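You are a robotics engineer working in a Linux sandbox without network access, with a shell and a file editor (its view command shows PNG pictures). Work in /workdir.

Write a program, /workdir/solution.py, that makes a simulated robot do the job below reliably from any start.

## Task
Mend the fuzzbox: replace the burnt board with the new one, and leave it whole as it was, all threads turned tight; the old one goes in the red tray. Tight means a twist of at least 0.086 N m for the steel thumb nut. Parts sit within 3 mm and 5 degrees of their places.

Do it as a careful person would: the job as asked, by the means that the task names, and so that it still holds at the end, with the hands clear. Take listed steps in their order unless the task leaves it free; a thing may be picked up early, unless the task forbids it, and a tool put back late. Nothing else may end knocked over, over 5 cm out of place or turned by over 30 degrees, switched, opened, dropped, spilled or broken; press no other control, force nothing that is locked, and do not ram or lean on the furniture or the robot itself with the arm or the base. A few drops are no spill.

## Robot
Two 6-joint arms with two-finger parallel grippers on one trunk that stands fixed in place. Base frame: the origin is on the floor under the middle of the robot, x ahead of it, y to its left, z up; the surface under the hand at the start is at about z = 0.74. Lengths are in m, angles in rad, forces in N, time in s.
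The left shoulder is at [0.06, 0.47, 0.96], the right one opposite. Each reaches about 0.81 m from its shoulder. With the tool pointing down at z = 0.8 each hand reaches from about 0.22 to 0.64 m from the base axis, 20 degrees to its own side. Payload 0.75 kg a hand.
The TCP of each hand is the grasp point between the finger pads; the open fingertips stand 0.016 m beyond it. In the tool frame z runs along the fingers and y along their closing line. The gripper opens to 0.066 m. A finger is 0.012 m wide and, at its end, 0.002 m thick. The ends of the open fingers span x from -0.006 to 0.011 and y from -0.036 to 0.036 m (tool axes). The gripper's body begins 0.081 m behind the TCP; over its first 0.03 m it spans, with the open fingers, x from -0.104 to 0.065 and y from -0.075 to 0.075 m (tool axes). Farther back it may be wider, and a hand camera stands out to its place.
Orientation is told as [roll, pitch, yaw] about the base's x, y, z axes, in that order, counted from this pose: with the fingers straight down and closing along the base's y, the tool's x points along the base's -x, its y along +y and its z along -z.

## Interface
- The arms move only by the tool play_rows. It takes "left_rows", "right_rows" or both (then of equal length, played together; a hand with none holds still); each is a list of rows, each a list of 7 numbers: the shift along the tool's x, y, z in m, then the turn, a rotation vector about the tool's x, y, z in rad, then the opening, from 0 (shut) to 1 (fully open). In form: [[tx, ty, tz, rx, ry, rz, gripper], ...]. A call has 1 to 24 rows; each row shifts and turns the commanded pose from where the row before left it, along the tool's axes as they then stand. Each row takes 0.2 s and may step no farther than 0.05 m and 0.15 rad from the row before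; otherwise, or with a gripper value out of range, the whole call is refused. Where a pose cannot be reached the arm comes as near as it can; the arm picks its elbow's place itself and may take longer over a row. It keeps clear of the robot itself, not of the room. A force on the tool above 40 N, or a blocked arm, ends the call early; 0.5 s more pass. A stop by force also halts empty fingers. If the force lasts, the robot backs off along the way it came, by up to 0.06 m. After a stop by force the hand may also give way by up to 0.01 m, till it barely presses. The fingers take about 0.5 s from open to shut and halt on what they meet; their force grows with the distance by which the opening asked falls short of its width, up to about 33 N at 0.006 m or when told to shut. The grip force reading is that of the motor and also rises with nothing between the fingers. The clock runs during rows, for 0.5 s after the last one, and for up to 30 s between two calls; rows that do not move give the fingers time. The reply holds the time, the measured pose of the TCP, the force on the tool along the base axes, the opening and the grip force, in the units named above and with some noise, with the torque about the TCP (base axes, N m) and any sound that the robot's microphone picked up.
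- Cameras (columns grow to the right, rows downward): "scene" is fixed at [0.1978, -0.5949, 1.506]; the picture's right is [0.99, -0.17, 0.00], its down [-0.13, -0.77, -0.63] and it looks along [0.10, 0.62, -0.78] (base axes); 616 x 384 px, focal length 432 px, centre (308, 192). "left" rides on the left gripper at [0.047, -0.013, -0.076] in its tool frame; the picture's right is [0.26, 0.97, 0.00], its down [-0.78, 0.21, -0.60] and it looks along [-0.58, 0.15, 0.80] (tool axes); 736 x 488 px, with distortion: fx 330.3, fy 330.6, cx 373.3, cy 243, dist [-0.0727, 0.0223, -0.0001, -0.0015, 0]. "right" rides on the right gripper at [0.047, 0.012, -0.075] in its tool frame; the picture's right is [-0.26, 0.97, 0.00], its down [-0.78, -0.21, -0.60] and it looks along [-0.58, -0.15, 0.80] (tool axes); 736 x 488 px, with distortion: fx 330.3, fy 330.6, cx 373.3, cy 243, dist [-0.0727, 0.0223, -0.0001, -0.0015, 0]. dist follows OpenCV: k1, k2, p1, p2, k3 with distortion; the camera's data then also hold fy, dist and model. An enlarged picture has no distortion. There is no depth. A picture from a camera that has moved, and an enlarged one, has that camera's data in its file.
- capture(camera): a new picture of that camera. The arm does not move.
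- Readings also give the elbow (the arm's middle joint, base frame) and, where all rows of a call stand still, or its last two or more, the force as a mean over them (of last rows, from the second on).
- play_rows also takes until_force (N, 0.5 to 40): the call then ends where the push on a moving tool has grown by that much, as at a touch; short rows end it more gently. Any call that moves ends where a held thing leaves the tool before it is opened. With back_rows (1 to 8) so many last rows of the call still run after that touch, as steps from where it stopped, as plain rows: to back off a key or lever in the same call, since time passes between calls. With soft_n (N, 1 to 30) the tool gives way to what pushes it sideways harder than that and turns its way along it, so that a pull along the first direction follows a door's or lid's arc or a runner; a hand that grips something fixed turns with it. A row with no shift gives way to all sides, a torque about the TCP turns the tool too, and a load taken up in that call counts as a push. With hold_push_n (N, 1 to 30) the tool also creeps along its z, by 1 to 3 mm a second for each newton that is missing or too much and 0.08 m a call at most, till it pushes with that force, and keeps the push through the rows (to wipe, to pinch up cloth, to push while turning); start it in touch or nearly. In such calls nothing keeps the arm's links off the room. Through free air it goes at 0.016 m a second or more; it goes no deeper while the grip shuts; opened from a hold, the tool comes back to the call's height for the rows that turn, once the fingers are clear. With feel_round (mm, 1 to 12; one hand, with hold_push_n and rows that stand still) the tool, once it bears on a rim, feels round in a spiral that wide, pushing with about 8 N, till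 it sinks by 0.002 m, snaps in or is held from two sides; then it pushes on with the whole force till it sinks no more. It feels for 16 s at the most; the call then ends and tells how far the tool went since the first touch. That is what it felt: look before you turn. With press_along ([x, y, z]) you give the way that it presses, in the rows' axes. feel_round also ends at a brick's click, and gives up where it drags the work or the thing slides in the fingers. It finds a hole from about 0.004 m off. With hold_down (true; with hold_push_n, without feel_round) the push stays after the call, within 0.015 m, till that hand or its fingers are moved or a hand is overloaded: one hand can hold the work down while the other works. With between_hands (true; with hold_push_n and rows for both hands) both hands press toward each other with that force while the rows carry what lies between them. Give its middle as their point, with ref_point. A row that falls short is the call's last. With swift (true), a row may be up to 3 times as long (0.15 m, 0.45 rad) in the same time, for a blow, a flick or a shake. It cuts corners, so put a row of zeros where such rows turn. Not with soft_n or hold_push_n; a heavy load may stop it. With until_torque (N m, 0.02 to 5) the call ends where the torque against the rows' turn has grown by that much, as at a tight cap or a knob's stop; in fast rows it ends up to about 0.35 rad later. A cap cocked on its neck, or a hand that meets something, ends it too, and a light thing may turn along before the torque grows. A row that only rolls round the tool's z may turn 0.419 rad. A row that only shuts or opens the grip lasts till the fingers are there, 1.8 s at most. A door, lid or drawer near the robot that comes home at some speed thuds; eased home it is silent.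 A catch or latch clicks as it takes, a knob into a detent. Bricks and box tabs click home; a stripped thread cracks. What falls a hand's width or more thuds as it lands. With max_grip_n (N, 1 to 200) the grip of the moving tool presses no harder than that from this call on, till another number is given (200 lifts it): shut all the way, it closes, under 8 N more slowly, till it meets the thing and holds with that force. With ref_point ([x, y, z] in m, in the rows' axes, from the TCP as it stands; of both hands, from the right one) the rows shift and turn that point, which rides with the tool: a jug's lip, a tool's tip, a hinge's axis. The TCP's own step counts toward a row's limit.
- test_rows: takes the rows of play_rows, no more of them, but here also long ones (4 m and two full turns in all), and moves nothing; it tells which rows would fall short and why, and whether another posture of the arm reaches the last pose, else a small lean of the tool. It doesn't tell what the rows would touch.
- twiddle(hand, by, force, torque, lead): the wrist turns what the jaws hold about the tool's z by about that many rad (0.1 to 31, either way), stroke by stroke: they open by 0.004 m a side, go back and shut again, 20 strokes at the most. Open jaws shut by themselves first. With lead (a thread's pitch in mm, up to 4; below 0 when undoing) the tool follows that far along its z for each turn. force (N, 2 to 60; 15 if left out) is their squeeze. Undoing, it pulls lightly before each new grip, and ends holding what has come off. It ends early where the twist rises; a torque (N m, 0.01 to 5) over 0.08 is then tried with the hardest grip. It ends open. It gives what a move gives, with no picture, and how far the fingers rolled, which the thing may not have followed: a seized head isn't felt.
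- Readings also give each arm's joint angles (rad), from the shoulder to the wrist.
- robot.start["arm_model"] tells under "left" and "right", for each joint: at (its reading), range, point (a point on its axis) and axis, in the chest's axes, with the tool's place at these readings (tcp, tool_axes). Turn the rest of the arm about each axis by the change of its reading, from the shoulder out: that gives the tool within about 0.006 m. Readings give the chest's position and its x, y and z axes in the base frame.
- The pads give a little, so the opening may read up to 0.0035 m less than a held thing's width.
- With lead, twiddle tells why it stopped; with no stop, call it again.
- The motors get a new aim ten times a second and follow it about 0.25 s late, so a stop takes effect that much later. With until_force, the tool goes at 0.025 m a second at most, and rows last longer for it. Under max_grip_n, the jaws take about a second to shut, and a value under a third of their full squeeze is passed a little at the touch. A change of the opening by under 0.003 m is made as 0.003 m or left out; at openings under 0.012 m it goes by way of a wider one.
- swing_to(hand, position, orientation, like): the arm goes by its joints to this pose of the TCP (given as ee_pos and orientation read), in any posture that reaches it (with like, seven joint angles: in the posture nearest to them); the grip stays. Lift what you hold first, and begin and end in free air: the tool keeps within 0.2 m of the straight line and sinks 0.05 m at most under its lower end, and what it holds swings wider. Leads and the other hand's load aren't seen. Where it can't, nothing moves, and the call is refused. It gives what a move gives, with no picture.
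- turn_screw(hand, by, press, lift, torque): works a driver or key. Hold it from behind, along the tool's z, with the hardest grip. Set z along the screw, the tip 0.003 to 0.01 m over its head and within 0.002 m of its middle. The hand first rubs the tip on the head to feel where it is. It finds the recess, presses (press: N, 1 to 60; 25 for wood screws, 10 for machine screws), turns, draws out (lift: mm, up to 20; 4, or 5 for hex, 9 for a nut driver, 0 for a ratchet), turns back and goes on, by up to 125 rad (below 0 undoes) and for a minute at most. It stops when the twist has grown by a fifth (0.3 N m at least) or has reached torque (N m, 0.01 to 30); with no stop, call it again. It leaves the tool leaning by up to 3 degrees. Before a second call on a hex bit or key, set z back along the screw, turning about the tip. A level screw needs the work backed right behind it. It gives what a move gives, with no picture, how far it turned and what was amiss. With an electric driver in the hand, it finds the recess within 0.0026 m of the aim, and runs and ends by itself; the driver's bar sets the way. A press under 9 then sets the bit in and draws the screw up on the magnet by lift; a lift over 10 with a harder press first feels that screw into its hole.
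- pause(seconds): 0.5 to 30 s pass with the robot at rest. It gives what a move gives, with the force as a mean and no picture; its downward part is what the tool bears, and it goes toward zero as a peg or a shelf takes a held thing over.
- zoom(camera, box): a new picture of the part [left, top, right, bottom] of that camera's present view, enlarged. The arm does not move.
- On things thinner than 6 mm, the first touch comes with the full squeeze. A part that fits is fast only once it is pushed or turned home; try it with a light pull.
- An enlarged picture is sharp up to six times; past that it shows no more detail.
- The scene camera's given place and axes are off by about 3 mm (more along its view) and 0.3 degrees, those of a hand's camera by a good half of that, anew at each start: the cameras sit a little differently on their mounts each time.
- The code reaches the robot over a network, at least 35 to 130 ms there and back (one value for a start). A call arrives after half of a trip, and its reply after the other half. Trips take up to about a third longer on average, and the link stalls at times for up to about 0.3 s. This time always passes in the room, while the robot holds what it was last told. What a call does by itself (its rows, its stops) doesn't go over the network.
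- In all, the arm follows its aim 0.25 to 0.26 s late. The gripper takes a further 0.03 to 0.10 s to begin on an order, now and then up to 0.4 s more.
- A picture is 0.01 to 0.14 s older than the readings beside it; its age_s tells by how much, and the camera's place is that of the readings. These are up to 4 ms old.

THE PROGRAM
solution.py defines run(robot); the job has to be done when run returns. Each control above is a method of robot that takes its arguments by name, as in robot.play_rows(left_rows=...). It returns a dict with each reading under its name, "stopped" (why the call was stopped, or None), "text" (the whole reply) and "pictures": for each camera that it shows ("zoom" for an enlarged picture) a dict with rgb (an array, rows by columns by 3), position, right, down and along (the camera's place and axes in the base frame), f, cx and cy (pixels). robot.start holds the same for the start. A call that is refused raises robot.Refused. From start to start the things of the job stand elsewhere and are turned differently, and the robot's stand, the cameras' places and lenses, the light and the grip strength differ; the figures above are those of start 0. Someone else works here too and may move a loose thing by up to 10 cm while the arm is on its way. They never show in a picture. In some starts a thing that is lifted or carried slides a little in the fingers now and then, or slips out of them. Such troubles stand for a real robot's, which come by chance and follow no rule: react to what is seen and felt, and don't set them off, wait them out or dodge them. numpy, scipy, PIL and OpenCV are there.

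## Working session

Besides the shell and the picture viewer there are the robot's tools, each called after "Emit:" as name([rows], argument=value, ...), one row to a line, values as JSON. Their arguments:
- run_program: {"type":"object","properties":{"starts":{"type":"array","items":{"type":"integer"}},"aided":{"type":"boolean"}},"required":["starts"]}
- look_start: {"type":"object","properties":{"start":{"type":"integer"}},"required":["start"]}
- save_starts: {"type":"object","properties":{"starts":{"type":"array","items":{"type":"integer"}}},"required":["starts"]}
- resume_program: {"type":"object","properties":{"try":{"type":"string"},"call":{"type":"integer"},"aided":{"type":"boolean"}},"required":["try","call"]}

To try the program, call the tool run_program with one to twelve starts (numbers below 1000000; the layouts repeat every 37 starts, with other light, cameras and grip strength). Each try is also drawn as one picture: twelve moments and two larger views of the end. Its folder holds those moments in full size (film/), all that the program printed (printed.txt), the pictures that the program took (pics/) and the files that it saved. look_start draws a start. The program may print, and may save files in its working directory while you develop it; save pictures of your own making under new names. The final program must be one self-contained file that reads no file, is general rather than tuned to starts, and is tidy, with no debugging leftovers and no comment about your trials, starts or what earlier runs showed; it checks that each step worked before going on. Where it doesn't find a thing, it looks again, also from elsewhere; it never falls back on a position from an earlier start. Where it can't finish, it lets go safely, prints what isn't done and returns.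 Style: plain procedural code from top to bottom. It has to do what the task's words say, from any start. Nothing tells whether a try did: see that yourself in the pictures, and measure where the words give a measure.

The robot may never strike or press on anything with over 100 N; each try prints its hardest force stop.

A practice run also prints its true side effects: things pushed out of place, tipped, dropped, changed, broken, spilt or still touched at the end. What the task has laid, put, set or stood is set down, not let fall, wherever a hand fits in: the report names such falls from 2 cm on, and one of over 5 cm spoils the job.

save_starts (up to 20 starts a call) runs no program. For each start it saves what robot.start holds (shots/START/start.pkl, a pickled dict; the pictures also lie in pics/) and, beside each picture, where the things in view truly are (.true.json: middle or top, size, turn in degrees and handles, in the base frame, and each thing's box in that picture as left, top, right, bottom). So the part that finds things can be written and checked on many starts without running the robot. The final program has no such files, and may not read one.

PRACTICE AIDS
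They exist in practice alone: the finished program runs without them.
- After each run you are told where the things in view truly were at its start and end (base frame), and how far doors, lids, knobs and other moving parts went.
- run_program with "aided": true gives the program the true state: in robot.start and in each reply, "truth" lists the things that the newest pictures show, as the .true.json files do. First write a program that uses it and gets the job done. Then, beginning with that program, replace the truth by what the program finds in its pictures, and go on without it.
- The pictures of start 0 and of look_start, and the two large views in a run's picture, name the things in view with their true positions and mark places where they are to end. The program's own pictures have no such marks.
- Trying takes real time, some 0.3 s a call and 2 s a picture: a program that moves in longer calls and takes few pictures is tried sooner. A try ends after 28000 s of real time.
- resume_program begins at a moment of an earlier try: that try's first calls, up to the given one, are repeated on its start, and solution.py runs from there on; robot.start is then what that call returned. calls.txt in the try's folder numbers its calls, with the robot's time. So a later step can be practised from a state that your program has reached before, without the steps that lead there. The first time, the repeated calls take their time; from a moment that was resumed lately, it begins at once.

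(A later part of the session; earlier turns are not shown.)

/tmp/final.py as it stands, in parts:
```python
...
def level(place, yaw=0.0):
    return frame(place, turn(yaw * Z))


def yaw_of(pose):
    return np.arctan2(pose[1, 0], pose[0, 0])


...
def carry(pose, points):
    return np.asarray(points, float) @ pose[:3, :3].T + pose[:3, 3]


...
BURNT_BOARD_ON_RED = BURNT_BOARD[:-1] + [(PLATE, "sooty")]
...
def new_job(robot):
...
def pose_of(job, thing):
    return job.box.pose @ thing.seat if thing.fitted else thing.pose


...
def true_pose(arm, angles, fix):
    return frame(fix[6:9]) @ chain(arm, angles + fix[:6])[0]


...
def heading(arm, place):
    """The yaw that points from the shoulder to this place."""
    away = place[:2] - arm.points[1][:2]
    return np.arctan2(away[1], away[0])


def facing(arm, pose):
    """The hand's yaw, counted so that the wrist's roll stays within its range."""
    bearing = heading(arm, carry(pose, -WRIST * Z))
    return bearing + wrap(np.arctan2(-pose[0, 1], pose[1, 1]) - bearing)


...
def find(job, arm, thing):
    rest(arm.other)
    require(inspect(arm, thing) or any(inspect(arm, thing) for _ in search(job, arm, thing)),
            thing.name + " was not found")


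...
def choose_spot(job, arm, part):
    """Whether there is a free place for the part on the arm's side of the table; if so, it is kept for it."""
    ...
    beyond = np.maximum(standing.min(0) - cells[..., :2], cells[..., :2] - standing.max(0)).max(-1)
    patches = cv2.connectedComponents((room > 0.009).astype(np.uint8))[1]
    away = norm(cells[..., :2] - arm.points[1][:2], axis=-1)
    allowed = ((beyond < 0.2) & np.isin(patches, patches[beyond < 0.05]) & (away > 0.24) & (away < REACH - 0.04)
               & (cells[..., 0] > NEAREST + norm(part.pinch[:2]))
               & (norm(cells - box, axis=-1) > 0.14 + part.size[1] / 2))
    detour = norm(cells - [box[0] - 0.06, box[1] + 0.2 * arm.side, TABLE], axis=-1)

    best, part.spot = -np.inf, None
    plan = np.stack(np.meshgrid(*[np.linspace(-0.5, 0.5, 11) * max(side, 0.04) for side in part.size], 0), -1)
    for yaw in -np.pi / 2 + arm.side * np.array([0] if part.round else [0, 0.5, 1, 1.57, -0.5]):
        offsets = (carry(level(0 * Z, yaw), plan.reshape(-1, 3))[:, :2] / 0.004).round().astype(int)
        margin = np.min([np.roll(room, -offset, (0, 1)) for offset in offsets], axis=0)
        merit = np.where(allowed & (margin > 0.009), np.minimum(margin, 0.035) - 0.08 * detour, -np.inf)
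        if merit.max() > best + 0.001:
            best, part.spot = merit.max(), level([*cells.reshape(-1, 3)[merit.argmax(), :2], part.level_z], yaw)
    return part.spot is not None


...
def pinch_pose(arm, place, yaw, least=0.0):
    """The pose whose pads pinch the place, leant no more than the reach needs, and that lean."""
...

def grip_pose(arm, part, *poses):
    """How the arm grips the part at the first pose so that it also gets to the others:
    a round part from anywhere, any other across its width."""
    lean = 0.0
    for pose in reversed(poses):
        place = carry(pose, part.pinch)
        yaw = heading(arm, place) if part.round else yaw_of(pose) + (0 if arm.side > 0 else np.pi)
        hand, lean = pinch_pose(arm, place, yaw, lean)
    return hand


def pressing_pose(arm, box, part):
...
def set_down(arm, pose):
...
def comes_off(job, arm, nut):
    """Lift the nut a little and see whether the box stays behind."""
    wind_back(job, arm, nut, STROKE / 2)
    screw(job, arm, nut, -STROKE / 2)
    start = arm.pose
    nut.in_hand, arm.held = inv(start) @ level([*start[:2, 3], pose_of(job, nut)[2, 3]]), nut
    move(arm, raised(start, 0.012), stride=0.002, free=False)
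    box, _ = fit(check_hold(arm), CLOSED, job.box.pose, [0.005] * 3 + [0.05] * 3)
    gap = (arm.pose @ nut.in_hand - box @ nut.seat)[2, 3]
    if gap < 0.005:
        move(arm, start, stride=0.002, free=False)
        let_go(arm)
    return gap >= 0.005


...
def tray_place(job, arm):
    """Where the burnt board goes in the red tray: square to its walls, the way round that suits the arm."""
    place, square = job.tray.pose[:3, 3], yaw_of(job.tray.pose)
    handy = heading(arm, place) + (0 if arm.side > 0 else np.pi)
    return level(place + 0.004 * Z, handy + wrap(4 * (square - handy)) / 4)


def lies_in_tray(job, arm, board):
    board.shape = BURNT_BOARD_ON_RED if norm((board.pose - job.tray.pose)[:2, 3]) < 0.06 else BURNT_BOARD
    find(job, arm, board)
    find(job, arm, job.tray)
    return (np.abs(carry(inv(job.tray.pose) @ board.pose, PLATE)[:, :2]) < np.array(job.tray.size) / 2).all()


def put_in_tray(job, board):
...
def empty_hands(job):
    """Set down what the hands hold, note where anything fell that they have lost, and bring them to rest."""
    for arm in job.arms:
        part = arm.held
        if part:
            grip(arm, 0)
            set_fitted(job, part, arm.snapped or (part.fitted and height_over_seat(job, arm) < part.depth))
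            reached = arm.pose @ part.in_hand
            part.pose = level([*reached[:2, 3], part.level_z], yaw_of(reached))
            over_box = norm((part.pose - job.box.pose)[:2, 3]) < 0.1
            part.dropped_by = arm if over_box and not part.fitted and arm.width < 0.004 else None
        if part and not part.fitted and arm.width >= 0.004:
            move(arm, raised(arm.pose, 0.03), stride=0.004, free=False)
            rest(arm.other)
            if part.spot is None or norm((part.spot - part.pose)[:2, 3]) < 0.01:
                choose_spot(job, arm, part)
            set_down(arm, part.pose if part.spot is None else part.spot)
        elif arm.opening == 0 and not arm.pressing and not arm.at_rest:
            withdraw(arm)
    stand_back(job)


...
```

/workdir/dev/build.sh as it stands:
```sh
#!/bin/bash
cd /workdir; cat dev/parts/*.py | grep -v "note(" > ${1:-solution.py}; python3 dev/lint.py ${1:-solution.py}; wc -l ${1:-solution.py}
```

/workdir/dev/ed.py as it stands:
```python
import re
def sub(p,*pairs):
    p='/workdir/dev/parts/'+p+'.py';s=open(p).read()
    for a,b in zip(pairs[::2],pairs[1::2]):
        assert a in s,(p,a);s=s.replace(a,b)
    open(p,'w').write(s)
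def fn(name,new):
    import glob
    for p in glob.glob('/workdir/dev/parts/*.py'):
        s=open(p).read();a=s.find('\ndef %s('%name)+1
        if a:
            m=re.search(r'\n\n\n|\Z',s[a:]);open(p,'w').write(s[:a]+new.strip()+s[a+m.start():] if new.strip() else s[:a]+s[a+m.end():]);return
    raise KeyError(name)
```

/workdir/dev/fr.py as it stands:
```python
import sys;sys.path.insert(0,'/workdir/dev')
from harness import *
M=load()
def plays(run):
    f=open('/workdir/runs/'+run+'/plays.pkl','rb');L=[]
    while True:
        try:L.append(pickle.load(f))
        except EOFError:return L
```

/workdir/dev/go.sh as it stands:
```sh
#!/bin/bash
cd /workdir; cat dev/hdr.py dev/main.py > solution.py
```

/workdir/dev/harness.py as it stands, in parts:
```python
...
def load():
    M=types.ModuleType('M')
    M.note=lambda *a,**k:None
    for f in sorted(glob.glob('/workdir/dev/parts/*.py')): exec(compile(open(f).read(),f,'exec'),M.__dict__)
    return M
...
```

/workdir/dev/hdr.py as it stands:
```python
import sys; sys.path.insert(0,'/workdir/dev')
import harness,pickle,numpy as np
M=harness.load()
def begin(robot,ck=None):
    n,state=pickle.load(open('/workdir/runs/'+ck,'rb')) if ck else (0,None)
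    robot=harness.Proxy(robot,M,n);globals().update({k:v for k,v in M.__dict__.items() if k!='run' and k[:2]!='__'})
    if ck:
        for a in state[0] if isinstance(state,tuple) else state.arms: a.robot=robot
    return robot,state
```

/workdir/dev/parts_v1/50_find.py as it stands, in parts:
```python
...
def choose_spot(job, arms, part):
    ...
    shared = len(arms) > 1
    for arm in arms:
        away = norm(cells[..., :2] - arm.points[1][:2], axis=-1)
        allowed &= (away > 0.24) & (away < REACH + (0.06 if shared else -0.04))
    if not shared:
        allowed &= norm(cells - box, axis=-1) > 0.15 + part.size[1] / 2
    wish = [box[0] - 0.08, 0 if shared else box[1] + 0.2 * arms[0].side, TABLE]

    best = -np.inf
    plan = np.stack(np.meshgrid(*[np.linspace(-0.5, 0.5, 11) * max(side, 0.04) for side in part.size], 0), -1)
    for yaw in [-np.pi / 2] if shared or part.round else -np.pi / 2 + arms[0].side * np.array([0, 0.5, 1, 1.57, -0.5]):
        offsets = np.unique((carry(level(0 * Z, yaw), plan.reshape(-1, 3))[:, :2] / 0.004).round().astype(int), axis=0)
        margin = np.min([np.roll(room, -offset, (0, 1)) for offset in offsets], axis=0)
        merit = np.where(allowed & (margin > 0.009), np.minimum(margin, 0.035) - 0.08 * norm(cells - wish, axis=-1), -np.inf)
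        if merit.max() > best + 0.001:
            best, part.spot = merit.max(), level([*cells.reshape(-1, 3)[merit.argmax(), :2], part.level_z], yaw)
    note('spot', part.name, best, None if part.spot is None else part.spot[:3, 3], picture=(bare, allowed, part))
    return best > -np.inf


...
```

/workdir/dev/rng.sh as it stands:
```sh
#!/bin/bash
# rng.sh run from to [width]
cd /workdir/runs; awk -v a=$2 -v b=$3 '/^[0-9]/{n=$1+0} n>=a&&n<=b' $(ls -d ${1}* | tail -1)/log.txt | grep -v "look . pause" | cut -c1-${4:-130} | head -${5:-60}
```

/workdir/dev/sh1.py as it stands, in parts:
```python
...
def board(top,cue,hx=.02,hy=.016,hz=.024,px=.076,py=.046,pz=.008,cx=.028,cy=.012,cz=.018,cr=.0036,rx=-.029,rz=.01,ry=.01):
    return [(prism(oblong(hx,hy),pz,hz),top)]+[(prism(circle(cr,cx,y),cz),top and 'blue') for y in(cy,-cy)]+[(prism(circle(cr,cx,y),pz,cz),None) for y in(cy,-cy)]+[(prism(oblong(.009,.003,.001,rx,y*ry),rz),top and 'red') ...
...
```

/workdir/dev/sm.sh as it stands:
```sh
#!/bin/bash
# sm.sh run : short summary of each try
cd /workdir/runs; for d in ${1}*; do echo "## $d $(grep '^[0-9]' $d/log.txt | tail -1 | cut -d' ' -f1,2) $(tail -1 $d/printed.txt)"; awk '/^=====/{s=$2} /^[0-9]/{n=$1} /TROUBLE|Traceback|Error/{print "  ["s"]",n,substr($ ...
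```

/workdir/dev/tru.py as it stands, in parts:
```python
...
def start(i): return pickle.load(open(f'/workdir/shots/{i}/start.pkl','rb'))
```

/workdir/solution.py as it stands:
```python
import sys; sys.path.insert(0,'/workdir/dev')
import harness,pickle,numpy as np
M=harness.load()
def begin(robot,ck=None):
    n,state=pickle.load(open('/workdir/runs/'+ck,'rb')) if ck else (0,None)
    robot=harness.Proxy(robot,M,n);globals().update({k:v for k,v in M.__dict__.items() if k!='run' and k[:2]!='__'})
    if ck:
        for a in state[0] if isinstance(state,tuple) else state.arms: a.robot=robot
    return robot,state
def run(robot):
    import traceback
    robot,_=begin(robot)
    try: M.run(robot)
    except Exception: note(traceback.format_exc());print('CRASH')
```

View /tmp/a.png

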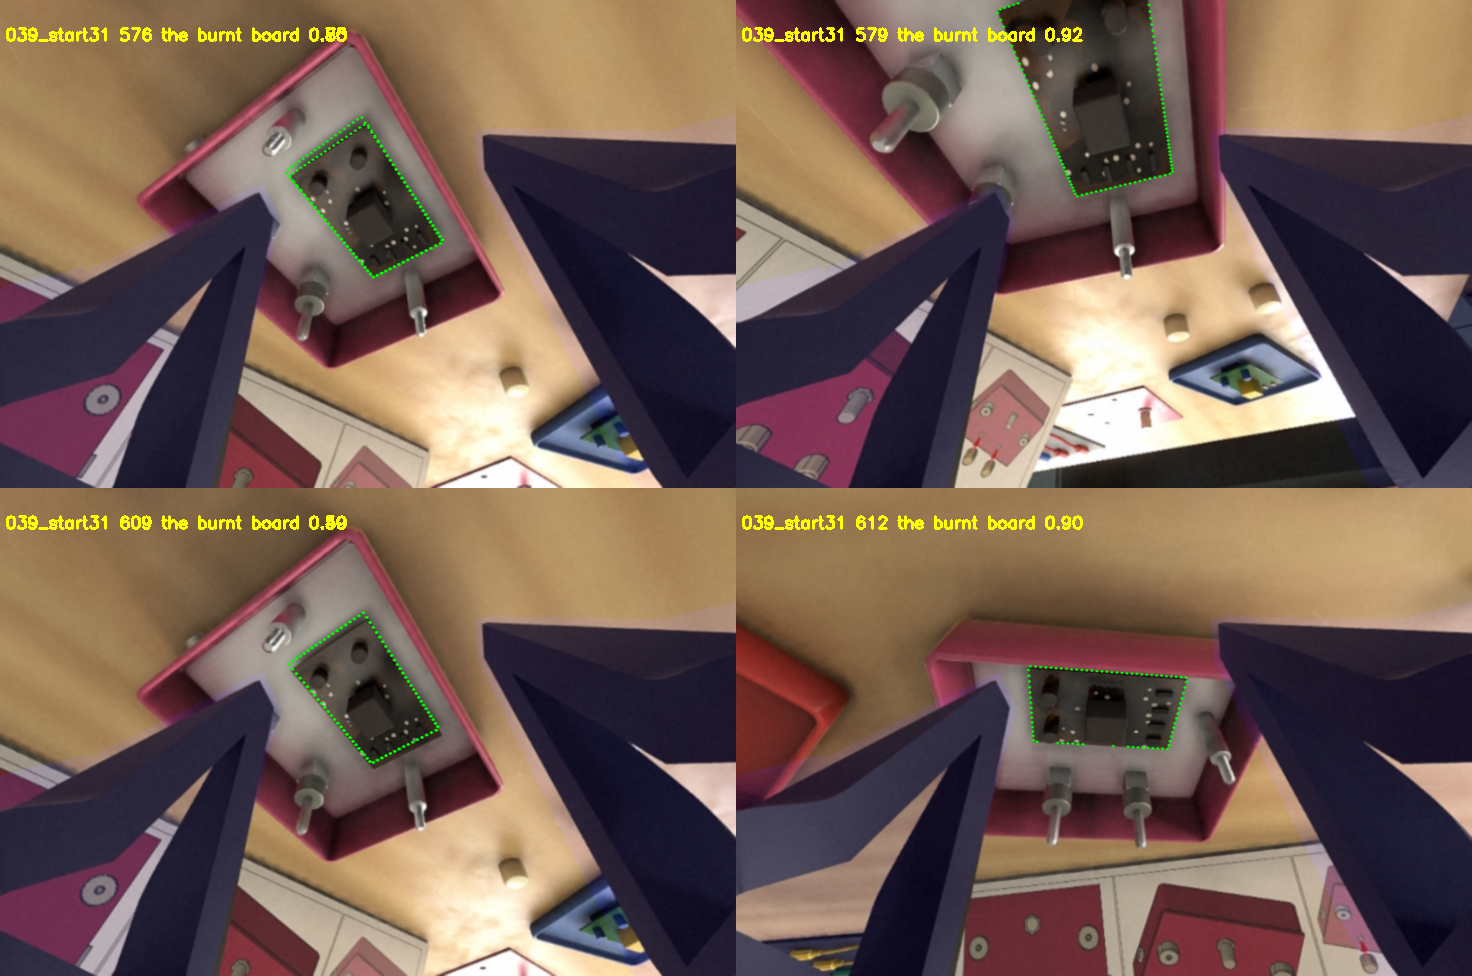

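```bash
cd /workdir/dev; cat > /tmp/e.py <<'E'
from ed import *
fn('grip_pose','''
def grip_pose(arm, part, *poses):
    """How the arm grips the part at the first pose so that it also gets to the others:
    a round part as suits the last pose, any other across its width."""
    lean, twist = 0.0, 0 if arm.side > 0 else np.pi
    if part.round:
        twist = heading(arm, poses[-1][:3, 3]) - yaw_of(poses[-1])
    for pose in reversed(poses):
        hand, lean = pinch_pose(arm, carry(pose, part.pinch), yaw_of(pose) + twist, lean)
    return hand
''')
sub('50_find','''    best, part.spot = -np.inf, None
''','''    best = -np.inf
''','''    return part.spot is not None
''','''    return best > -np.inf
''')
sub('70_job','''    nut.in_hand, arm.held = inv(start) @ level([*start[:2, 3], pose_of(job, nut)[2, 3]]), nut
''','''    nut.in_hand = inv(start) @ level([*start[:2, 3], pose_of(job, nut)[2, 3]], yaw_of(job.box.pose))
    arm.held, arm.snapped = nut, False
''','''            if part.spot is None or norm((part.spot - part.pose)[:2, 3]) < 0.01:
                choose_spot(job, arm, part)
            set_down(arm, part.pose if part.spot is None else part.spot)
''','''            if part is job.burnt:
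                lay_in_tray(job, arm)
                continue
            if norm((part.spot - part.pose)[:2, 3]) < 0.01:
                choose_spot(job, arm, part)
            set_down(arm, part.spot)
''','''    find(job, arm, job.tray)
    board.shape = BURNT_BOARD_ON_RED
    set_down(arm, tray_place(job, arm))
''','''    lay_in_tray(job, arm)
''','''def lies_in_tray(''','''def lay_in_tray(job, arm):
    find(job, arm, job.tray)
    arm.held.shape = BURNT_BOARD_ON_RED
    set_down(arm, tray_place(job, arm))


def lies_in_tray(''')
E
PYTHONPATH=. python3 /tmp/e.py; echo '{}' > drops.txt; ./build.sh /tmp/final.py; ./go.sh; df -h /workdir | tail -1
```

```text
unused ['run']
long []
1319 /tmp/final.py
/dev/vda        252G   10G   72G  13% /
```

Emit:
run_program(starts=[67,68,70,71,72,73,75,76,79,82,84,93], aided=true)

```text
start 67: the program ran to its end; ended at 1467 s after 983 calls; force stops 0; side effects: none; picture: runs/040_start67/film.png
truly, at the start (base frame, m): fuzzbox case middle [0.398, -0.03, 0.769], turned -105.0 degrees; fuzzbox cover middle [0.398, -0.03, 0.793], turned -105.0 degrees; new board middle [0.36, 0.207, 0.756], turned -123.0 degrees; steel thumb nut middle [0.399, 0.029, 0.789], turned -105.0 degrees; steel thumb nut middle [0.37, -0.081, 0.789], turned -105.0 degrees; cream pedal knob middle [0.441, -0.016, 0.793], turned -105.0 degrees; cream pedal knob middle [0.429, -0.063, 0.793], turned -105.0 degrees; red tray top [0.406, -0.286, 0.744], turned -110.0 degrees; blue spares tray middle [0.36, 0.207, 0.746], turned -123.0 degrees; red tray middle [0.406, -0.286, 0.752], turned -110.0 degrees; fuzzbox leaflet middle [0.651, -0.029, 0.873], turned -92.0 degrees
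truly, at the end (base frame, m): fuzzbox case middle [0.392, -0.032, 0.769], turned -103.0 degrees; fuzzbox cover middle [0.393, -0.033, 0.793], turned -103.0 degrees; steel thumb nut middle [0.392, 0.027, 0.789], turned 85.0 degrees; steel thumb nut middle [0.366, -0.084, 0.789], turned 33.0 degrees; cream pedal knob middle [0.435, -0.017, 0.793], turned -108.0 degrees; cream pedal knob middle [0.424, -0.064, 0.793], turned -109.0 degrees; burnt board middle [0.406, -0.286, 0.756], turned -110.0 degrees; red tray top [0.406, -0.286, 0.744], turned -110.0 degrees; red tray middle [0.406, -0.286, 0.752], turned -110.0 degrees; blue spares tray middle [0.36, 0.207, 0.746], turned -123.0 degrees; red plug middle [0.671, 0.436, 0.751], turned 0.0 degrees; yellow plug middle [0.671, -0.466, 0.751], turned 0.0 degrees; red patch lead middle [0.692, 0.33, 0.748]
Trouble: the pin for the right knob is not where it was
The fuzzbox is mended.

start 68: the program ran to its end; ended at 1499 s after 992 calls; force stops 0; side effects: none; picture: runs/040_start68/film.png
truly, at the start (base frame, m): fuzzbox case middle [0.402, 0.06, 0.769], turned -109.0 degrees; fuzzbox cover middle [0.402, 0.06, 0.793], turned -109.0 degrees; new board middle [0.373, 0.382, 0.756], turned -72.0 degrees; steel thumb nut middle [0.407, 0.119, 0.789], turned -109.0 degrees; steel thumb nut middle [0.37, 0.011, 0.789], turned -109.0 degrees; cream pedal knob middle [0.445, 0.071, 0.793], turned -109.0 degrees; cream pedal knob middle [0.43, 0.025, 0.793], turned -109.0 degrees; red tray top [0.338, -0.173, 0.744], turned -56.0 degrees; red tray middle [0.338, -0.173, 0.752], turned -56.0 degrees; blue spares tray middle [0.373, 0.382, 0.746], turned -72.0 degrees; fuzzbox leaflet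 middle [0.639, 0.083, 0.873], turned -87.0 degrees
truly, at the end (base frame, m): fuzzbox case middle [0.397, 0.062, 0.769], turned -108.0 degrees; fuzzbox cover middle [0.397, 0.062, 0.793], turned -108.0 degrees; steel thumb nut middle [0.402, 0.12, 0.789], turned 67.0 degrees; steel thumb nut middle [0.366, 0.012, 0.789], turned 35.0 degrees; cream pedal knob middle [0.441, 0.073, 0.793], turned -113.0 degrees; cream pedal knob middle [0.426, 0.027, 0.793], turned -117.0 degrees; burnt board middle [0.337, -0.173, 0.756], turned -146.0 degrees; red tray top [0.338, -0.173, 0.744], turned -56.0 degrees; blue spares tray middle [0.373, 0.382, 0.746], turned -72.0 degrees; red tray middle [0.338, -0.173, 0.752], turned -56.0 degrees; yellow plug middle [0.671, -0.366, 0.751], turned 0.0 degrees
The fuzzbox is mended.

start 70: the program ran to its end; ended at 1544 s after 1044 calls; force stops 0; side effects: none; picture: runs/040_start70/film.png
truly, at the start (base frame, m): fuzzbox case middle [0.439, 0.109, 0.769], turned -104.0 degrees; fuzzbox cover middle [0.439, 0.109, 0.793], turned -104.0 degrees; new board middle [0.328, 0.388, 0.756], turned -113.0 degrees; steel thumb nut middle [0.44, 0.168, 0.789], turned -104.0 degrees; steel thumb nut middle [0.412, 0.057, 0.789], turned -104.0 degrees; cream pedal knob middle [0.482, 0.123, 0.793], turned -104.0 degrees; cream pedal knob middle [0.47, 0.077, 0.793], turned -104.0 degrees; red tray top [0.331, -0.177, 0.744], turned -54.0 degrees; red tray middle [0.331, -0.177, 0.752], turned -54.0 degrees; blue spares tray middle [0.328, 0.388, 0.746], turned -113.0 degrees; fuzzbox leaflet middle [0.644, 0.131, 0.873], turned -90.0 degrees; yellow patch lead middle [0.691, -0.21, 0.748]; red patch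 lead middle [0.692, 0.48, 0.748]
truly, at the end (base frame, m): fuzzbox case middle [0.433, 0.111, 0.769], turned -104.0 degrees; fuzzbox cover middle [0.434, 0.11, 0.793], turned -104.0 degrees; steel thumb nut middle [0.434, 0.169, 0.789], turned 65.0 degrees; steel thumb nut middle [0.406, 0.059, 0.789], turned 70.0 degrees; cream pedal knob middle [0.476, 0.124, 0.793], turned -106.0 degrees; cream pedal knob middle [0.464, 0.078, 0.793], turned -106.0 degrees; burnt board middle [0.332, -0.179, 0.756], turned -145.0 degrees; red tray top [0.331, -0.177, 0.744], turned -54.0 degrees; blue spares tray middle [0.328, 0.388, 0.746], turned -113.0 degrees; red tray middle [0.331, -0.177, 0.752], turned -54.0 degrees; fuzzbox leaflet middle [0.644, 0.131, 0.873], turned -90.0 degrees; yellow plug middle [0.671, -0.316, 0.751], turned 0.0 degrees
The fuzzbox is mended.

start 71: the program ran to its end; ended at 1449 s after 956 calls; force stops 0; side effects: none; picture: runs/040_start71/film.png
truly, at the start (base frame, m): fuzzbox case middle [0.466, 0.138, 0.769], turned -83.0 degrees; fuzzbox cover middle [0.466, 0.138, 0.793], turned -83.0 degrees; new board middle [0.499, 0.4, 0.756], turned -120.0 degrees; steel thumb nut middle [0.444, 0.193, 0.789], turned -83.0 degrees; steel thumb nut middle [0.459, 0.08, 0.789], turned -83.0 degrees; cream pedal knob middle [0.5, 0.167, 0.793], turned -83.0 degrees; cream pedal knob middle [0.506, 0.119, 0.793], turned -83.0 degrees; red tray top [0.422, -0.173, 0.744], turned -71.0 degrees; red tray middle [0.422, -0.173, 0.752], turned -71.0 degrees; blue spares tray middle [0.499, 0.4, 0.746], turned -120.0 degrees; fuzzbox leaflet middle [0.706, 0.12, 0.873], turned -88.0 degrees
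truly, at the end (base frame, m): fuzzbox case middle [0.461, 0.14, 0.769], turned -83.0 degrees; fuzzbox cover middle [0.461, 0.14, 0.793], turned -83.0 degrees; steel thumb nut middle [0.44, 0.195, 0.789], turned 105.0 degrees; steel thumb nut middle [0.454, 0.082, 0.789], turned 107.0 degrees; cream pedal knob middle [0.495, 0.169, 0.793], turned -83.0 degrees; cream pedal knob middle [0.501, 0.121, 0.793], turned -82.0 degrees; burnt board middle [0.422, -0.174, 0.756], turned -161.0 degrees; red tray top [0.422, -0.173, 0.744], turned -71.0 degrees; blue spares tray middle [0.499, 0.401, 0.746], turned -120.0 degrees; red tray middle [0.422, -0.173, 0.752], turned -71.0 degrees
The fuzzbox is mended.

start 72: the program ran to its end; ended at 1470 s after 976 calls; force stops 0; side effects: none; picture: runs/040_start72/film.png
truly, at the start (base frame, m): fuzzbox case middle [0.326, 0.034, 0.769], turned -82.0 degrees; fuzzbox cover middle [0.326, 0.034, 0.793], turned -82.0 degrees; new board middle [0.343, 0.34, 0.756], turned -63.0 degrees; steel thumb nut middle [0.304, 0.088, 0.789], turned -82.0 degrees; steel thumb nut middle [0.32, -0.025, 0.789], turned -82.0 degrees; cream pedal knob middle [0.36, 0.063, 0.793], turned -82.0 degrees; cream pedal knob middle [0.367, 0.015, 0.793], turned -82.0 degrees; red tray top [0.383, -0.304, 0.744], turned -75.0 degrees; red tray middle [0.383, -0.304, 0.752], turned -75.0 degrees; blue spares tray middle [0.343, 0.34, 0.746], turned -63.0 degrees; fuzzbox leaflet middle [0.607, 0.043, 0.873], turned -97.0 degrees; yellow patch lead middle [0.641, -0.31, 0.748]; red patch lead middle [0.642, 0.38, 0.748]; black cable mat middle [0.68, -0.335, 0.742], turned -90.0 degrees; green patch lead middle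 [0.719, -0.31, 0.748]; grey cable mat middle [0.68, 0.405, 0.742], turned -90.0 degrees
truly, at the end (base frame, m): fuzzbox case middle [0.324, 0.036, 0.769], turned -84.0 degrees; fuzzbox cover middle [0.324, 0.036, 0.793], turned -83.0 degrees; steel thumb nut middle [0.303, 0.091, 0.789], turned 94.0 degrees; steel thumb nut middle [0.316, -0.022, 0.789], turned 74.0 degrees; cream pedal knob middle [0.359, 0.064, 0.793], turned -84.0 degrees; cream pedal knob middle [0.364, 0.017, 0.793], turned -83.0 degrees; burnt board middle [0.385, -0.304, 0.756], turned -165.0 degrees; red tray top [0.383, -0.304, 0.744], turned -75.0 degrees; blue spares tray middle [0.343, 0.34, 0.746], turned -63.0 degrees; red tray middle [0.383, -0.304, 0.752], turned -75.0 degrees; yellow plug middle [0.621, -0.416, 0.751], turned 0.0 degrees; red plug middle [0.621, 0.486, 0.751], turned 0.0 degrees; red patch lead middle [0.642, 0.38, 0.748]; yellow patch lead middle [0.641, -0.31, 0.748]; yellow plug middle [0.661, -0.416, 0.751], turned 0.0 degrees; red plug middle [0.661, 0.486, 0.751], turned 0.0 degrees
The fuzzbox is mended.

start 73: the program ran to its end; ended at 1539 s after 1013 calls; force stops 0; side effects: none; picture: runs/040_start73/film.png
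truly, at the start (base frame, m): fuzzbox case middle [0.462, 0.112, 0.769], turned -102.0 degrees; fuzzbox cover middle [0.462, 0.112, 0.793], turned -102.0 degrees; new board middle [0.454, 0.445, 0.756], turned -105.0 degrees; steel thumb nut middle [0.46, 0.17, 0.789], turned -102.0 degrees; steel thumb nut middle [0.436, 0.059, 0.789], turned -102.0 degrees; cream pedal knob middle [0.504, 0.127, 0.793], turned -102.0 degrees; cream pedal knob middle [0.494, 0.08, 0.793], turned -102.0 degrees; red tray top [0.434, -0.161, 0.744], turned -111.0 degrees; red tray middle [0.434, -0.161, 0.752], turned -111.0 degrees; blue spares tray middle [0.454, 0.445, 0.746], turned -105.0 degrees; fuzzbox leaflet middle [0.716, 0.145, 0.873], turned -96.0 degrees
truly, at the end (base frame, m): fuzzbox case middle [0.455, 0.111, 0.769], turned -103.0 degrees; fuzzbox cover middle [0.456, 0.111, 0.793], turned -103.0 degrees; steel thumb nut middle [0.455, 0.17, 0.789], turned 84.0 degrees; steel thumb nut middle [0.429, 0.059, 0.789], turned 80.0 degrees; cream pedal knob middle [0.498, 0.126, 0.793], turned -123.0 degrees; cream pedal knob middle [0.487, 0.079, 0.793], turned -105.0 degrees; burnt board middle [0.438, -0.134, 0.756], turned -115.0 degrees; red tray top [0.433, -0.161, 0.744], turned -111.0 degrees; blue spares tray middle [0.454, 0.445, 0.746], turned -105.0 degrees; red tray middle [0.433, -0.161, 0.752], turned -111.0 degrees
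Trouble: the right hand was stopped: stopped in row 13 (right hand): the held thing left the tool; the commanded pose is now the measured one
Trouble: the cover is no longer where it was
The fuzzbox is mended.

start 75: the program ran to its end; ended at 1448 s after 962 calls; force stops 0; side effects: none; picture: runs/040_start75/film.png
truly, at the start (base frame, m): fuzzbox case middle [0.339, -0.075, 0.769], turned -105.0 degrees; fuzzbox cover middle [0.339, -0.075, 0.793], turned -105.0 degrees; new board middle [0.336, 0.152, 0.756], turned -120.0 degrees; steel thumb nut middle [0.34, -0.016, 0.789], turned -105.0 degrees; steel thumb nut middle [0.311, -0.126, 0.789], turned -105.0 degrees; cream pedal knob middle [0.382, -0.061, 0.793], turned -105.0 degrees; cream pedal knob middle [0.37, -0.107, 0.793], turned -105.0 degrees; red tray top [0.323, -0.363, 0.744], turned -94.0 degrees; blue spares tray middle [0.336, 0.152, 0.746], turned -120.0 degrees; fuzzbox leaflet middle [0.614, -0.067, 0.873], turned -84.0 degrees; red tray middle [0.323, -0.363, 0.752], turned -94.0 degrees; red patch lead middle [0.642, 0.28, 0.748]
truly, at the end (base frame, m): fuzzbox case middle [0.335, -0.077, 0.769], turned -104.0 degrees; fuzzbox cover middle [0.335, -0.076, 0.793], turned -104.0 degrees; steel thumb nut middle [0.335, -0.018, 0.789], turned 60.0 degrees; steel thumb nut middle [0.308, -0.128, 0.789], turned 15.0 degrees; cream pedal knob middle [0.366, -0.109, 0.793], turned -107.0 degrees; burnt board middle [0.325, -0.365, 0.756], turned 176.0 degrees; red tray top [0.323, -0.363, 0.744], turned -94.0 degrees; red tray middle [0.323, -0.363, 0.752], turned -94.0 degrees; blue spares tray middle [0.336, 0.152, 0.746], turned -120.0 degrees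; yellow patch lead middle [0.641, -0.41, 0.748]; yellow plug middle [0.621, -0.516, 0.751], turned 0.0 degrees; yellow plug middle [0.661, -0.516, 0.751], turned 0.0 degrees
The fuzzbox is mended.

start 76: the program ran to its end; ended at 1642 s after 1074 calls; force stops 0; side effects: none; picture: runs/040_start76/film.png
truly, at the start (base frame, m): fuzzbox case middle [0.444, -0.02, 0.769], turned -105.0 degrees; fuzzbox cover middle [0.444, -0.02, 0.793], turned -105.0 degrees; new board middle [0.367, 0.285, 0.756], turned -127.0 degrees; steel thumb nut middle [0.445, 0.038, 0.789], turned -105.0 degrees; steel thumb nut middle [0.416, -0.072, 0.789], turned -105.0 degrees; cream pedal knob middle [0.487, -0.007, 0.793], turned -105.0 degrees; cream pedal knob middle [0.475, -0.053, 0.793], turned -105.0 degrees; red tray top [0.493, -0.293, 0.744], turned -116.0 degrees; blue spares tray middle [0.367, 0.285, 0.746], turned -127.0 degrees; red tray middle [0.493, -0.293, 0.752], turned -116.0 degrees; fuzzbox leaflet middle [0.692, -0.023, 0.873], turned -91.0 degrees
truly, at the end (base frame, m): fuzzbox case middle [0.44, -0.024, 0.769], turned -104.0 degrees; fuzzbox cover middle [0.441, -0.025, 0.793], turned -105.0 degrees; steel thumb nut middle [0.441, 0.034, 0.789], turned 74.0 degrees; cream pedal knob middle [0.483, -0.01, 0.793], turned -107.0 degrees; cream pedal knob middle [0.471, -0.057, 0.793], turned -105.0 degrees; burnt board middle [0.493, -0.297, 0.756], turned -116.0 degrees; red tray top [0.493, -0.293, 0.744], turned -116.0 degrees; blue spares tray middle [0.367, 0.284, 0.746], turned -127.0 degrees; red tray middle [0.493, -0.293, 0.752], turned -116.0 degrees
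Trouble: the fingers missed the cover
Trouble: the left hand was stopped: stopped in row 3 (left hand): the held thing left the tool; the commanded pose is now the measured one
The fuzzbox is mended.

start 79: the program ran to its end; ended at 1522 s after 1015 calls; force stops 0; side effects: none; picture: runs/040_start79/film.png
truly, at the start (base frame, m): fuzzbox case middle [0.42, -0.045, 0.769], turned -90.0 degrees; fuzzbox cover middle [0.42, -0.045, 0.793], turned -90.0 degrees; new board middle [0.327, 0.264, 0.756], turned -101.0 degrees; steel thumb nut middle [0.406, 0.012, 0.789], turned -90.0 degrees; steel thumb nut middle [0.406, -0.102, 0.789], turned -90.0 degrees; cream pedal knob middle [0.458, -0.021, 0.793], turned -90.0 degrees; cream pedal knob middle [0.458, -0.069, 0.793], turned -90.0 degrees; red tray top [0.375, -0.354, 0.744], turned -87.0 degrees; red tray middle [0.375, -0.354, 0.752], turned -87.0 degrees; blue spares tray middle [0.327, 0.264, 0.746], turned -101.0 degrees; fuzzbox leaflet middle [0.662, -0.011, 0.873], turned -92.0 degrees; yellow patch lead middle [0.691, -0.36, 0.748]
truly, at the end (base frame, m): fuzzbox case middle [0.416, -0.048, 0.769], turned -89.0 degrees; fuzzbox cover middle [0.415, -0.048, 0.793], turned -89.0 degrees; steel thumb nut middle [0.4, 0.009, 0.789], turned 71.0 degrees; steel thumb nut middle [0.403, -0.105, 0.789], turned 86.0 degrees; cream pedal knob middle [0.453, -0.023, 0.793], turned -99.0 degrees; cream pedal knob middle [0.454, -0.071, 0.793], turned -102.0 degrees; burnt board middle [0.374, -0.354, 0.756], turned -177.0 degrees; red tray top [0.375, -0.354, 0.744], turned -87.0 degrees; red tray middle [0.375, -0.354, 0.752], turned -87.0 degrees; blue spares tray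 middle [0.327, 0.264, 0.746], turned -101.0 degrees; yellow plug middle [0.671, -0.466, 0.751], turned 0.0 degrees; red patch lead middle [0.692, 0.33, 0.748]
Trouble: it found no way there; nothing moved
The fuzzbox is mended.

start 82: the program ran to its end; ended at 1419 s after 958 calls; force stops 0; side effects: none; picture: runs/040_start82/film.png
truly, at the start (base frame, m): fuzzbox case middle [0.41, 0.042, 0.769], turned -94.0 degrees; fuzzbox cover middle [0.41, 0.042, 0.793], turned -94.0 degrees; new board middle [0.49, 0.33, 0.756], turned -61.0 degrees; steel thumb nut middle [0.4, 0.1, 0.789], turned -94.0 degrees; steel thumb nut middle [0.391, -0.014, 0.789], turned -94.0 degrees; cream pedal knob middle [0.449, 0.063, 0.793], turned -94.0 degrees; cream pedal knob middle [0.446, 0.015, 0.793], turned -94.0 degrees; red tray top [0.503, -0.265, 0.744], turned -81.0 degrees; red tray middle [0.503, -0.265, 0.752], turned -81.0 degrees; blue spares tray middle [0.49, 0.33, 0.746], turned -61.0 degrees; fuzzbox leaflet middle [0.721, 0.031, 0.873], turned -99.0 degrees; red patch lead middle [0.742, 0.38, 0.748]
truly, at the end (base frame, m): fuzzbox case middle [0.402, 0.045, 0.769], turned -92.0 degrees; fuzzbox cover middle [0.402, 0.045, 0.793], turned -92.0 degrees; steel thumb nut middle [0.39, 0.103, 0.789], turned 78.0 degrees; steel thumb nut middle [0.386, -0.011, 0.789], turned 76.0 degrees; cream pedal knob middle [0.441, 0.068, 0.793], turned -92.0 degrees; cream pedal knob middle [0.44, 0.02, 0.793], turned -90.0 degrees; burnt board middle [0.505, -0.268, 0.756], turned -171.0 degrees; red tray top [0.503, -0.265, 0.744], turned -81.0 degrees; blue spares tray middle [0.49, 0.33, 0.746], turned -61.0 degrees; red tray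 middle [0.503, -0.265, 0.752], turned -81.0 degrees
The fuzzbox is mended.

start 84: the program ran to its end; ended at 1389 s after 920 calls; force stops 0; side effects: none; picture: runs/040_start84/film.png
truly, at the start (base frame, m): fuzzbox case middle [0.384, -0.001, 0.769], turned -97.0 degrees; fuzzbox cover middle [0.384, -0.001, 0.793], turned -97.0 degrees; new board middle [0.311, 0.288, 0.756], turned -122.0 degrees; steel thumb nut middle [0.378, 0.057, 0.789], turned -97.0 degrees; steel thumb nut middle [0.363, -0.056, 0.789], turned -97.0 degrees; cream pedal knob middle [0.425, 0.018, 0.793], turned -97.0 degrees; cream pedal knob middle [0.419, -0.03, 0.793], turned -97.0 degrees; red tray top [0.266, -0.239, 0.744], turned -82.0 degrees; red tray middle [0.266, -0.239, 0.752], turned -82.0 degrees; blue spares tray middle [0.311, 0.288, 0.746], turned -122.0 degrees; fuzzbox leaflet middle [0.614, 0.04, 0.873], turned -99.0 degrees; yellow patch lead middle [0.641, -0.31, 0.748]; yellow plug middle [0.621, -0.416, 0.751], turned 0.0 degrees; black cable mat middle [0.68, -0.335, 0.742], turned -90.0 degrees; yellow plug middle [0.661, -0.416, 0.751], turned 0.0 degrees
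truly, at the end (base frame, m): fuzzbox case middle [0.382, -0.003, 0.769], turned -98.0 degrees; fuzzbox cover middle [0.382, -0.003, 0.793], turned -98.0 degrees; steel thumb nut middle [0.376, 0.056, 0.789], turned 73.0 degrees; steel thumb nut middle [0.36, -0.057, 0.789], turned 73.0 degrees; cream pedal knob middle [0.423, 0.016, 0.793], turned -98.0 degrees; cream pedal knob middle [0.416, -0.032, 0.793], turned -109.0 degrees; burnt board middle [0.268, -0.239, 0.756], turned -171.0 degrees; red tray top [0.266, -0.239, 0.744], turned -82.0 degrees; blue spares tray middle [0.311, 0.288, 0.746], turned -122.0 degrees; red tray middle [0.266, -0.239, 0.752], turned -82.0 degrees; yellow plug middle [0.621, -0.416, 0.751], turned 0.0 degrees; red plug middle [0.621, 0.486, 0.751], turned 0.0 degrees; red patch lead middle [0.642, 0.38, 0.748]; yellow patch lead middle [0.641, -0.31, 0.748]; yellow plug middle [0.661, -0.416, 0.751], turned 0.0 degrees; red plug middle [0.661, 0.486, 0.751], turned 0.0 degrees
The fuzzbox is mended.

start 93: the program ran to its end; ended at 1501 s after 980 calls; force stops 0; side effects: none; picture: runs/040_start93/film.png
truly, at the start (base frame, m): fuzzbox case middle [0.382, -0.059, 0.769], turned -79.0 degrees; fuzzbox cover middle [0.382, -0.059, 0.793], turned -79.0 degrees; new board middle [0.346, 0.239, 0.756], turned -68.0 degrees; steel thumb nut middle [0.357, -0.006, 0.789], turned -79.0 degrees; steel thumb nut middle [0.379, -0.118, 0.789], turned -79.0 degrees; cream pedal knob middle [0.414, -0.028, 0.793], turned -79.0 degrees; cream pedal knob middle [0.424, -0.075, 0.793], turned -79.0 degrees; red tray top [0.273, -0.281, 0.744], turned -74.0 degrees; blue spares tray middle [0.346, 0.239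, 0.746], turned -68.0 degrees; red tray middle [0.273, -0.281, 0.752], turned -74.0 degrees; fuzzbox leaflet middle [0.592, -0.029, 0.873], turned -90.0 degrees
truly, at the end (base frame, m): fuzzbox case middle [0.374, -0.056, 0.769], turned -82.0 degrees; fuzzbox cover middle [0.374, -0.056, 0.793], turned -82.0 degrees; steel thumb nut middle [0.352, -0.001, 0.789], turned 77.0 degrees; steel thumb nut middle [0.368, -0.114, 0.789], turned 113.0 degrees; cream pedal knob middle [0.408, -0.026, 0.793], turned -96.0 degrees; cream pedal knob middle [0.415, -0.074, 0.793], turned -97.0 degrees; burnt board middle [0.273, -0.282, 0.756], turned -164.0 degrees; red tray top [0.273, -0.281, 0.744], turned -74.0 degrees; red tray middle [0.273, -0.281, 0.752], turned -74.0 degrees; blue spares tray middle [0.346, 0.239, 0.746], turned -68.0 degrees; yellow plug middle [0.621, -0.466, 0.751], turned 0.0 degrees; yellow patch lead middle [0.641, -0.36, 0.748]; yellow plug middle [0.661, -0.466, 0.751], turned 0.0 degrees; black cable mat middle [0.68, -0.385, 0.742], turned -90.0 degrees
The fuzzbox is mended.
```

```bash
cd /workdir/dev; ./sm.sh 040 3 | grep -B1 "^  " | cut -c1-150; for r in 73 76; do n=$(grep -m1 "left the tool" ../runs/040_start$r/log.txt | cut -d' ' -f1); ./rng.sh 040_start$r $((n-4)) $((n+3)) 130 14; echo; done; for r in 76 67 79; do n=$(awk '/^[0-9]/{n=$1} /TROUBLE/{print n; exit}' ../runs/040_start$r/log.txt); ./rng.sh 040_start$r $((n-5)) $((n)) 130 12; echo; done; awk '/^=====/{printf "\n[%s] ",$2} /truth cream/{printf "%s(%s) ",$8,$7}' ../runs/040_start93/log.txt | grep "("
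```

```text
## 040_start67 983 1467s The fuzzbox is mended.
  [16] 937 TROUBLE plug_in the pin for the right knob is not where it was
--
## 040_start73 1013 1539s The fuzzbox is mended.
  [8] 526 771s set_down r [ 438.9 -161.4  868.2] F [-1  1 -1] Tz -0.09 w 0.0/26 stopped in row 13 (right hand): the held thing left the tool; the comm
  [8] 526 TROUBLE put_in_tray the right hand was stopped: stopped in row 13 (right hand): the held thing left the tool; the commanded pose is now the 
  [8] TROUBLE put_in_tray the right hand was stopped: stopped in row 13 (right hand): the held thing left the tool; the commanded pose is now the meas
--
## 040_start76 1074 1642s The fuzzbox is mended.
  [10] 647 TROUBLE put_on the fingers missed the cover
  [10] 648 937s let_go l [456.9 196.6 760.3] F [ 3 -2  2] Tz 0.02 w 0.0/26 stopped in row 3 (left hand): the held thing left the tool; the commanded p
  [10] 648 TROUBLE recover the left hand was stopped: stopped in row 3 (left hand): the held thing left the tool; the commanded pose is now the measur
## 040_start79 1015 1522s The fuzzbox is mended.
  [2] 150 TROUBLE take_off_knob it found no way there; nothing moved
522 762s take_out_board r [384.8  45.3 835.2] F [ 0 -1 -5] Tz 0.04 w 14.7/33
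===== 8 put_in_tray the burnt board
523 766s look_from r [435.1 -43.7 880.9] F [ 2  2 -3] Tz 0.06 w 14.7/33
  see 525 glimpse red tray sup 0.75 at [ 425.7 -167.9  739.6] d [ 1.1 -0.8  0.5 -0.  -0.  -0.3]
  see 525 glimpse red tray sup 0.73 at [ 425.9 -168.5  739. ] d [ 1.3 -1.4 -0.1 -0.  -0.  -0.2]
   truth burnt board [0.438, -0.134, 0.756] -115.0 0
526 771s set_down r [ 438.9 -161.4  868.2] F [-1  1 -1] Tz -0.09 w 0.0/26 stopped in row 13 (right hand): the held thing left the 
TROUBLE put_in_tray the right hand was stopped: stopped in row 13 (right hand): the held thing left the tool; the commanded pose i
527 772s let_go l [304.7 383.5 968.1] F [-1  0  0] Tz 0.01 w 0.0/26
528 772s let_go l [304.7 383.5 968.1] F [-1  2 -1] Tz 0.04 w 14.1/0
529 774s withdraw l [ 304.4  384.1 1003.9] F [ 1  0 -4] Tz -0.02 w 14.1/0

644 932s reach_for l [447.4 198.6 761.9] F [ 2 -3 10] Tz 0.06 w 25.8/0
645 933s reach_for l [447.9 198.2 761.6] F [-5  4 20] Tz 0.04 w 25.5/0
646 935s reach_for l [450.  197.1 761.4] F [-9  5 28] Tz 0.19 w 24.9/0
647 936s grasp l [455.3 195.  760.6] F [-4  2 20] Tz -0.17 w 5.9/33
TROUBLE put_on the fingers missed the cover
648 937s let_go l [456.9 196.6 760.3] F [ 3 -2  2] Tz 0.02 w 0.0/26 stopped in row 3 (left hand): the held thing left the tool; th
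TROUBLE recover the left hand was stopped: stopped in row 3 (left hand): the held thing left the tool; the commanded pose is now t
649 938s let_go l [457.1 196.3 760.3] F [ 4 -3  1] Tz 0.01 w 0.0/26
650 939s let_go l [456.8 196.6 760.6] F [ 1 -1  0] Tz -0.04 w 14.0/0
651 941s withdraw l [455.6 199.  794.6] F [-1  0 -4] Tz -0.04 w 14.0/0

643 930s reach_for l [443.8 200.9 762.3] F [ 3 -3  8] Tz 0.09 w 26.3/0
644 932s reach_for l [447.4 198.6 761.9] F [ 2 -3 10] Tz 0.06 w 25.8/0
645 933s reach_for l [447.9 198.2 761.6] F [-5  4 20] Tz 0.04 w 25.5/0
646 935s reach_for l [450.  197.1 761.4] F [-9  5 28] Tz 0.19 w 24.9/0
647 936s grasp l [455.3 195.  760.6] F [-4  2 20] Tz -0.17 w 5.9/33
TROUBLE put_on the fingers missed the cover

932 1396s reach_for r [ 278.  -282.5  764.9] F [2 0 4] Tz 0.06 w 33.0/0
933 1397s reach_for r [ 277.3 -283.3  757.3] F [2 1 3] Tz 0.07 w 33.0/0
934 1398s grasp r [ 277.5 -283.5  756.9] F [3 2 6] Tz 0.05 w 17.4/33
935 1400s pick_up r [ 277.8 -283.5  779.7] F [ 3  2 -5] Tz -0.01 w 17.4/33
936 1404s sight_seat r [441.  -56.8 838.2] F [-12 -12  -2] Tz -0.1 w 17.4/33
  fit 938 check_hold sup 0.48 d [ 0.1 -0.1  0.4  0.  -0.1  0. ]
  see 938 glimpse fuzzbox sup 0.89 at [393.4 -24.1 783.3] d [ 0.1  0.4 -0.6 -0.1 -0.1 -0.2]
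  fit 938 sight_seat sup 0.24 d [ 0.   0.3  0.  -0.   0.   0. ]
TROUBLE plug_in the pin for the right knob is not where it was

145 208s look_from r [382.4 -61.1 847.2] F [ -6 -10   1] Tz 0.07 w 65.9/0
  see 147 glimpse fuzzbox sup 0.86 at [400.4 -35.9 783.2] d [ 0.1  0.4  0.2 -0.1  0.   0.1]
148 211s rest r [382.7 -59.9 884.3] F [ 5  7 -3] Tz 0.1 w 65.9/0
149 213s swing r swing_to [ 298.5 -394.1  972.5] F [5 3 2] Tz -0.03 w 65.9/0
150 swing_to REFUSED it found no way there; nothing moved
TROUBLE take_off_knob it found no way there; nothing moved

[2] -110.0(0.768]) -109.0(0.753]) 
[3] -132.0(0.766]) -132.0(0.754]) -132.0(0.748]) 
```

```bash
cd /workdir/dev; ./rng.sh 040_start76 636 643 130 14; ./rng.sh 040_start76 652 668 130 40 | grep -v "^[0-9]"; cat > /tmp/t.py <<'E'
import sys;sys.path.insert(0,'/workdir/dev')
from fr import *
for r in sorted(glob.glob('/workdir/runs/040*')):
    run=os.path.basename(r)
    class R: start=pickle.load(open(r+'/start.pkl','rb'))
    job=M.new_job(R);P={p['n']:p for p in plays(run)};n=0;o=[];st=0;seen=set()
    for l in open(r+'/log.txt'):
        if l[0].isdigit(): n=int(l.split()[0])
        if l.startswith('====='): st=int(l.split()[1])
        if 'truth cream' in l and n+1 in P and P[n+1]['held'] and 'knob' in P[n+1]['held'] and st not in seen:
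            seen.add(st);p=P[n+1];arm=job.arms[p['hand']=='right'];pose=M.true_pose(arm,p['q1'],p['fix'])
            o.append('%d: %.0f w%.1f'%(st,(np.degrees(M.facing(arm,pose))-float(l.split()[-2]))%30,p['w']*1e3))
    print(run,*o,sep='  ')
E
python3 /tmp/t.py
```

```text
637 920s look_from l [448.1 191.1 798.9] F [-1  1  2] Tz -0.12 w 65.8/0
  see 639 glimpse cover sup 0.81 at [478.4 169.5 741.6] d [-1.   0.8 -1.4  0.1 -0.  -0.1]
640 926s look_from l [444.3 202.9 769.8] F [ 2 -2  2] Tz 0.03 w 65.8/0
  see 642 glimpse cover sup 0.92 at [478.4 168.4 741.7] d [ 0.1 -1.1  0.1  0.  -0.1 -0.1]
   truth fuzzbox cover [0.472, 0.169, 0.753] -117.0 0
643 930s reach_for l [443.8 200.9 762.3] F [ 3 -3  8] Tz 0.09 w 26.3/0
  see 657 glimpse fuzzbox sup 0.82 at [383.3 -12.1 782.6] d [ 2.1  2.9 -0.6 -0.1  0.1 -1.7]
  see 660 glimpse fuzzbox sup 0.73 at [383.7 -12.3 783.3] d [ 0.4 -0.2  0.7  0.   0.1 -0.1]
  see 660 glimpse fuzzbox sup 0.74 at [383.  -13.7 781.2] d [-0.3 -1.6 -1.4  0.   0.2  0. ]
  see 663 glimpse cover sup 0.86 at [473.3 167.5 741.7] d [-5.1 -0.9  0.   0.1 -0.1  1.6]
  see 666 glimpse cover sup 0.96 at [473.4 166.1 741.9] d [ 0.1 -1.4  0.3  0.1 -0.1 -0.2]
040_start67  2: 6 w17.4  3: 6 w17.4
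040_start68  2: 20 w18.5  3: 29 w17.8  15: 1 w17.8
040_start70  2: 20 w18.3  3: 21 w18.3
040_start71  2: 19 w18.4  3: 15 w18.5
040_start72  2: 19 w18.3  3: 15 w18.3
040_start73  2: 6 w17.3  3: 22 w18.2
040_start75  2: 4 w17.4  3: 4 w17.4
040_start76  2: 5 w17.4  3: 3 w17.4
040_start79  2: 6 w17.4  3: 7 w17.4
040_start82  2: 18 w18.4  3: 13 w18.4
040_start84  2: 15 w18.3  3: 5 w17.4
040_start93  2: 25 w18.1  3: 7 w17.1
```

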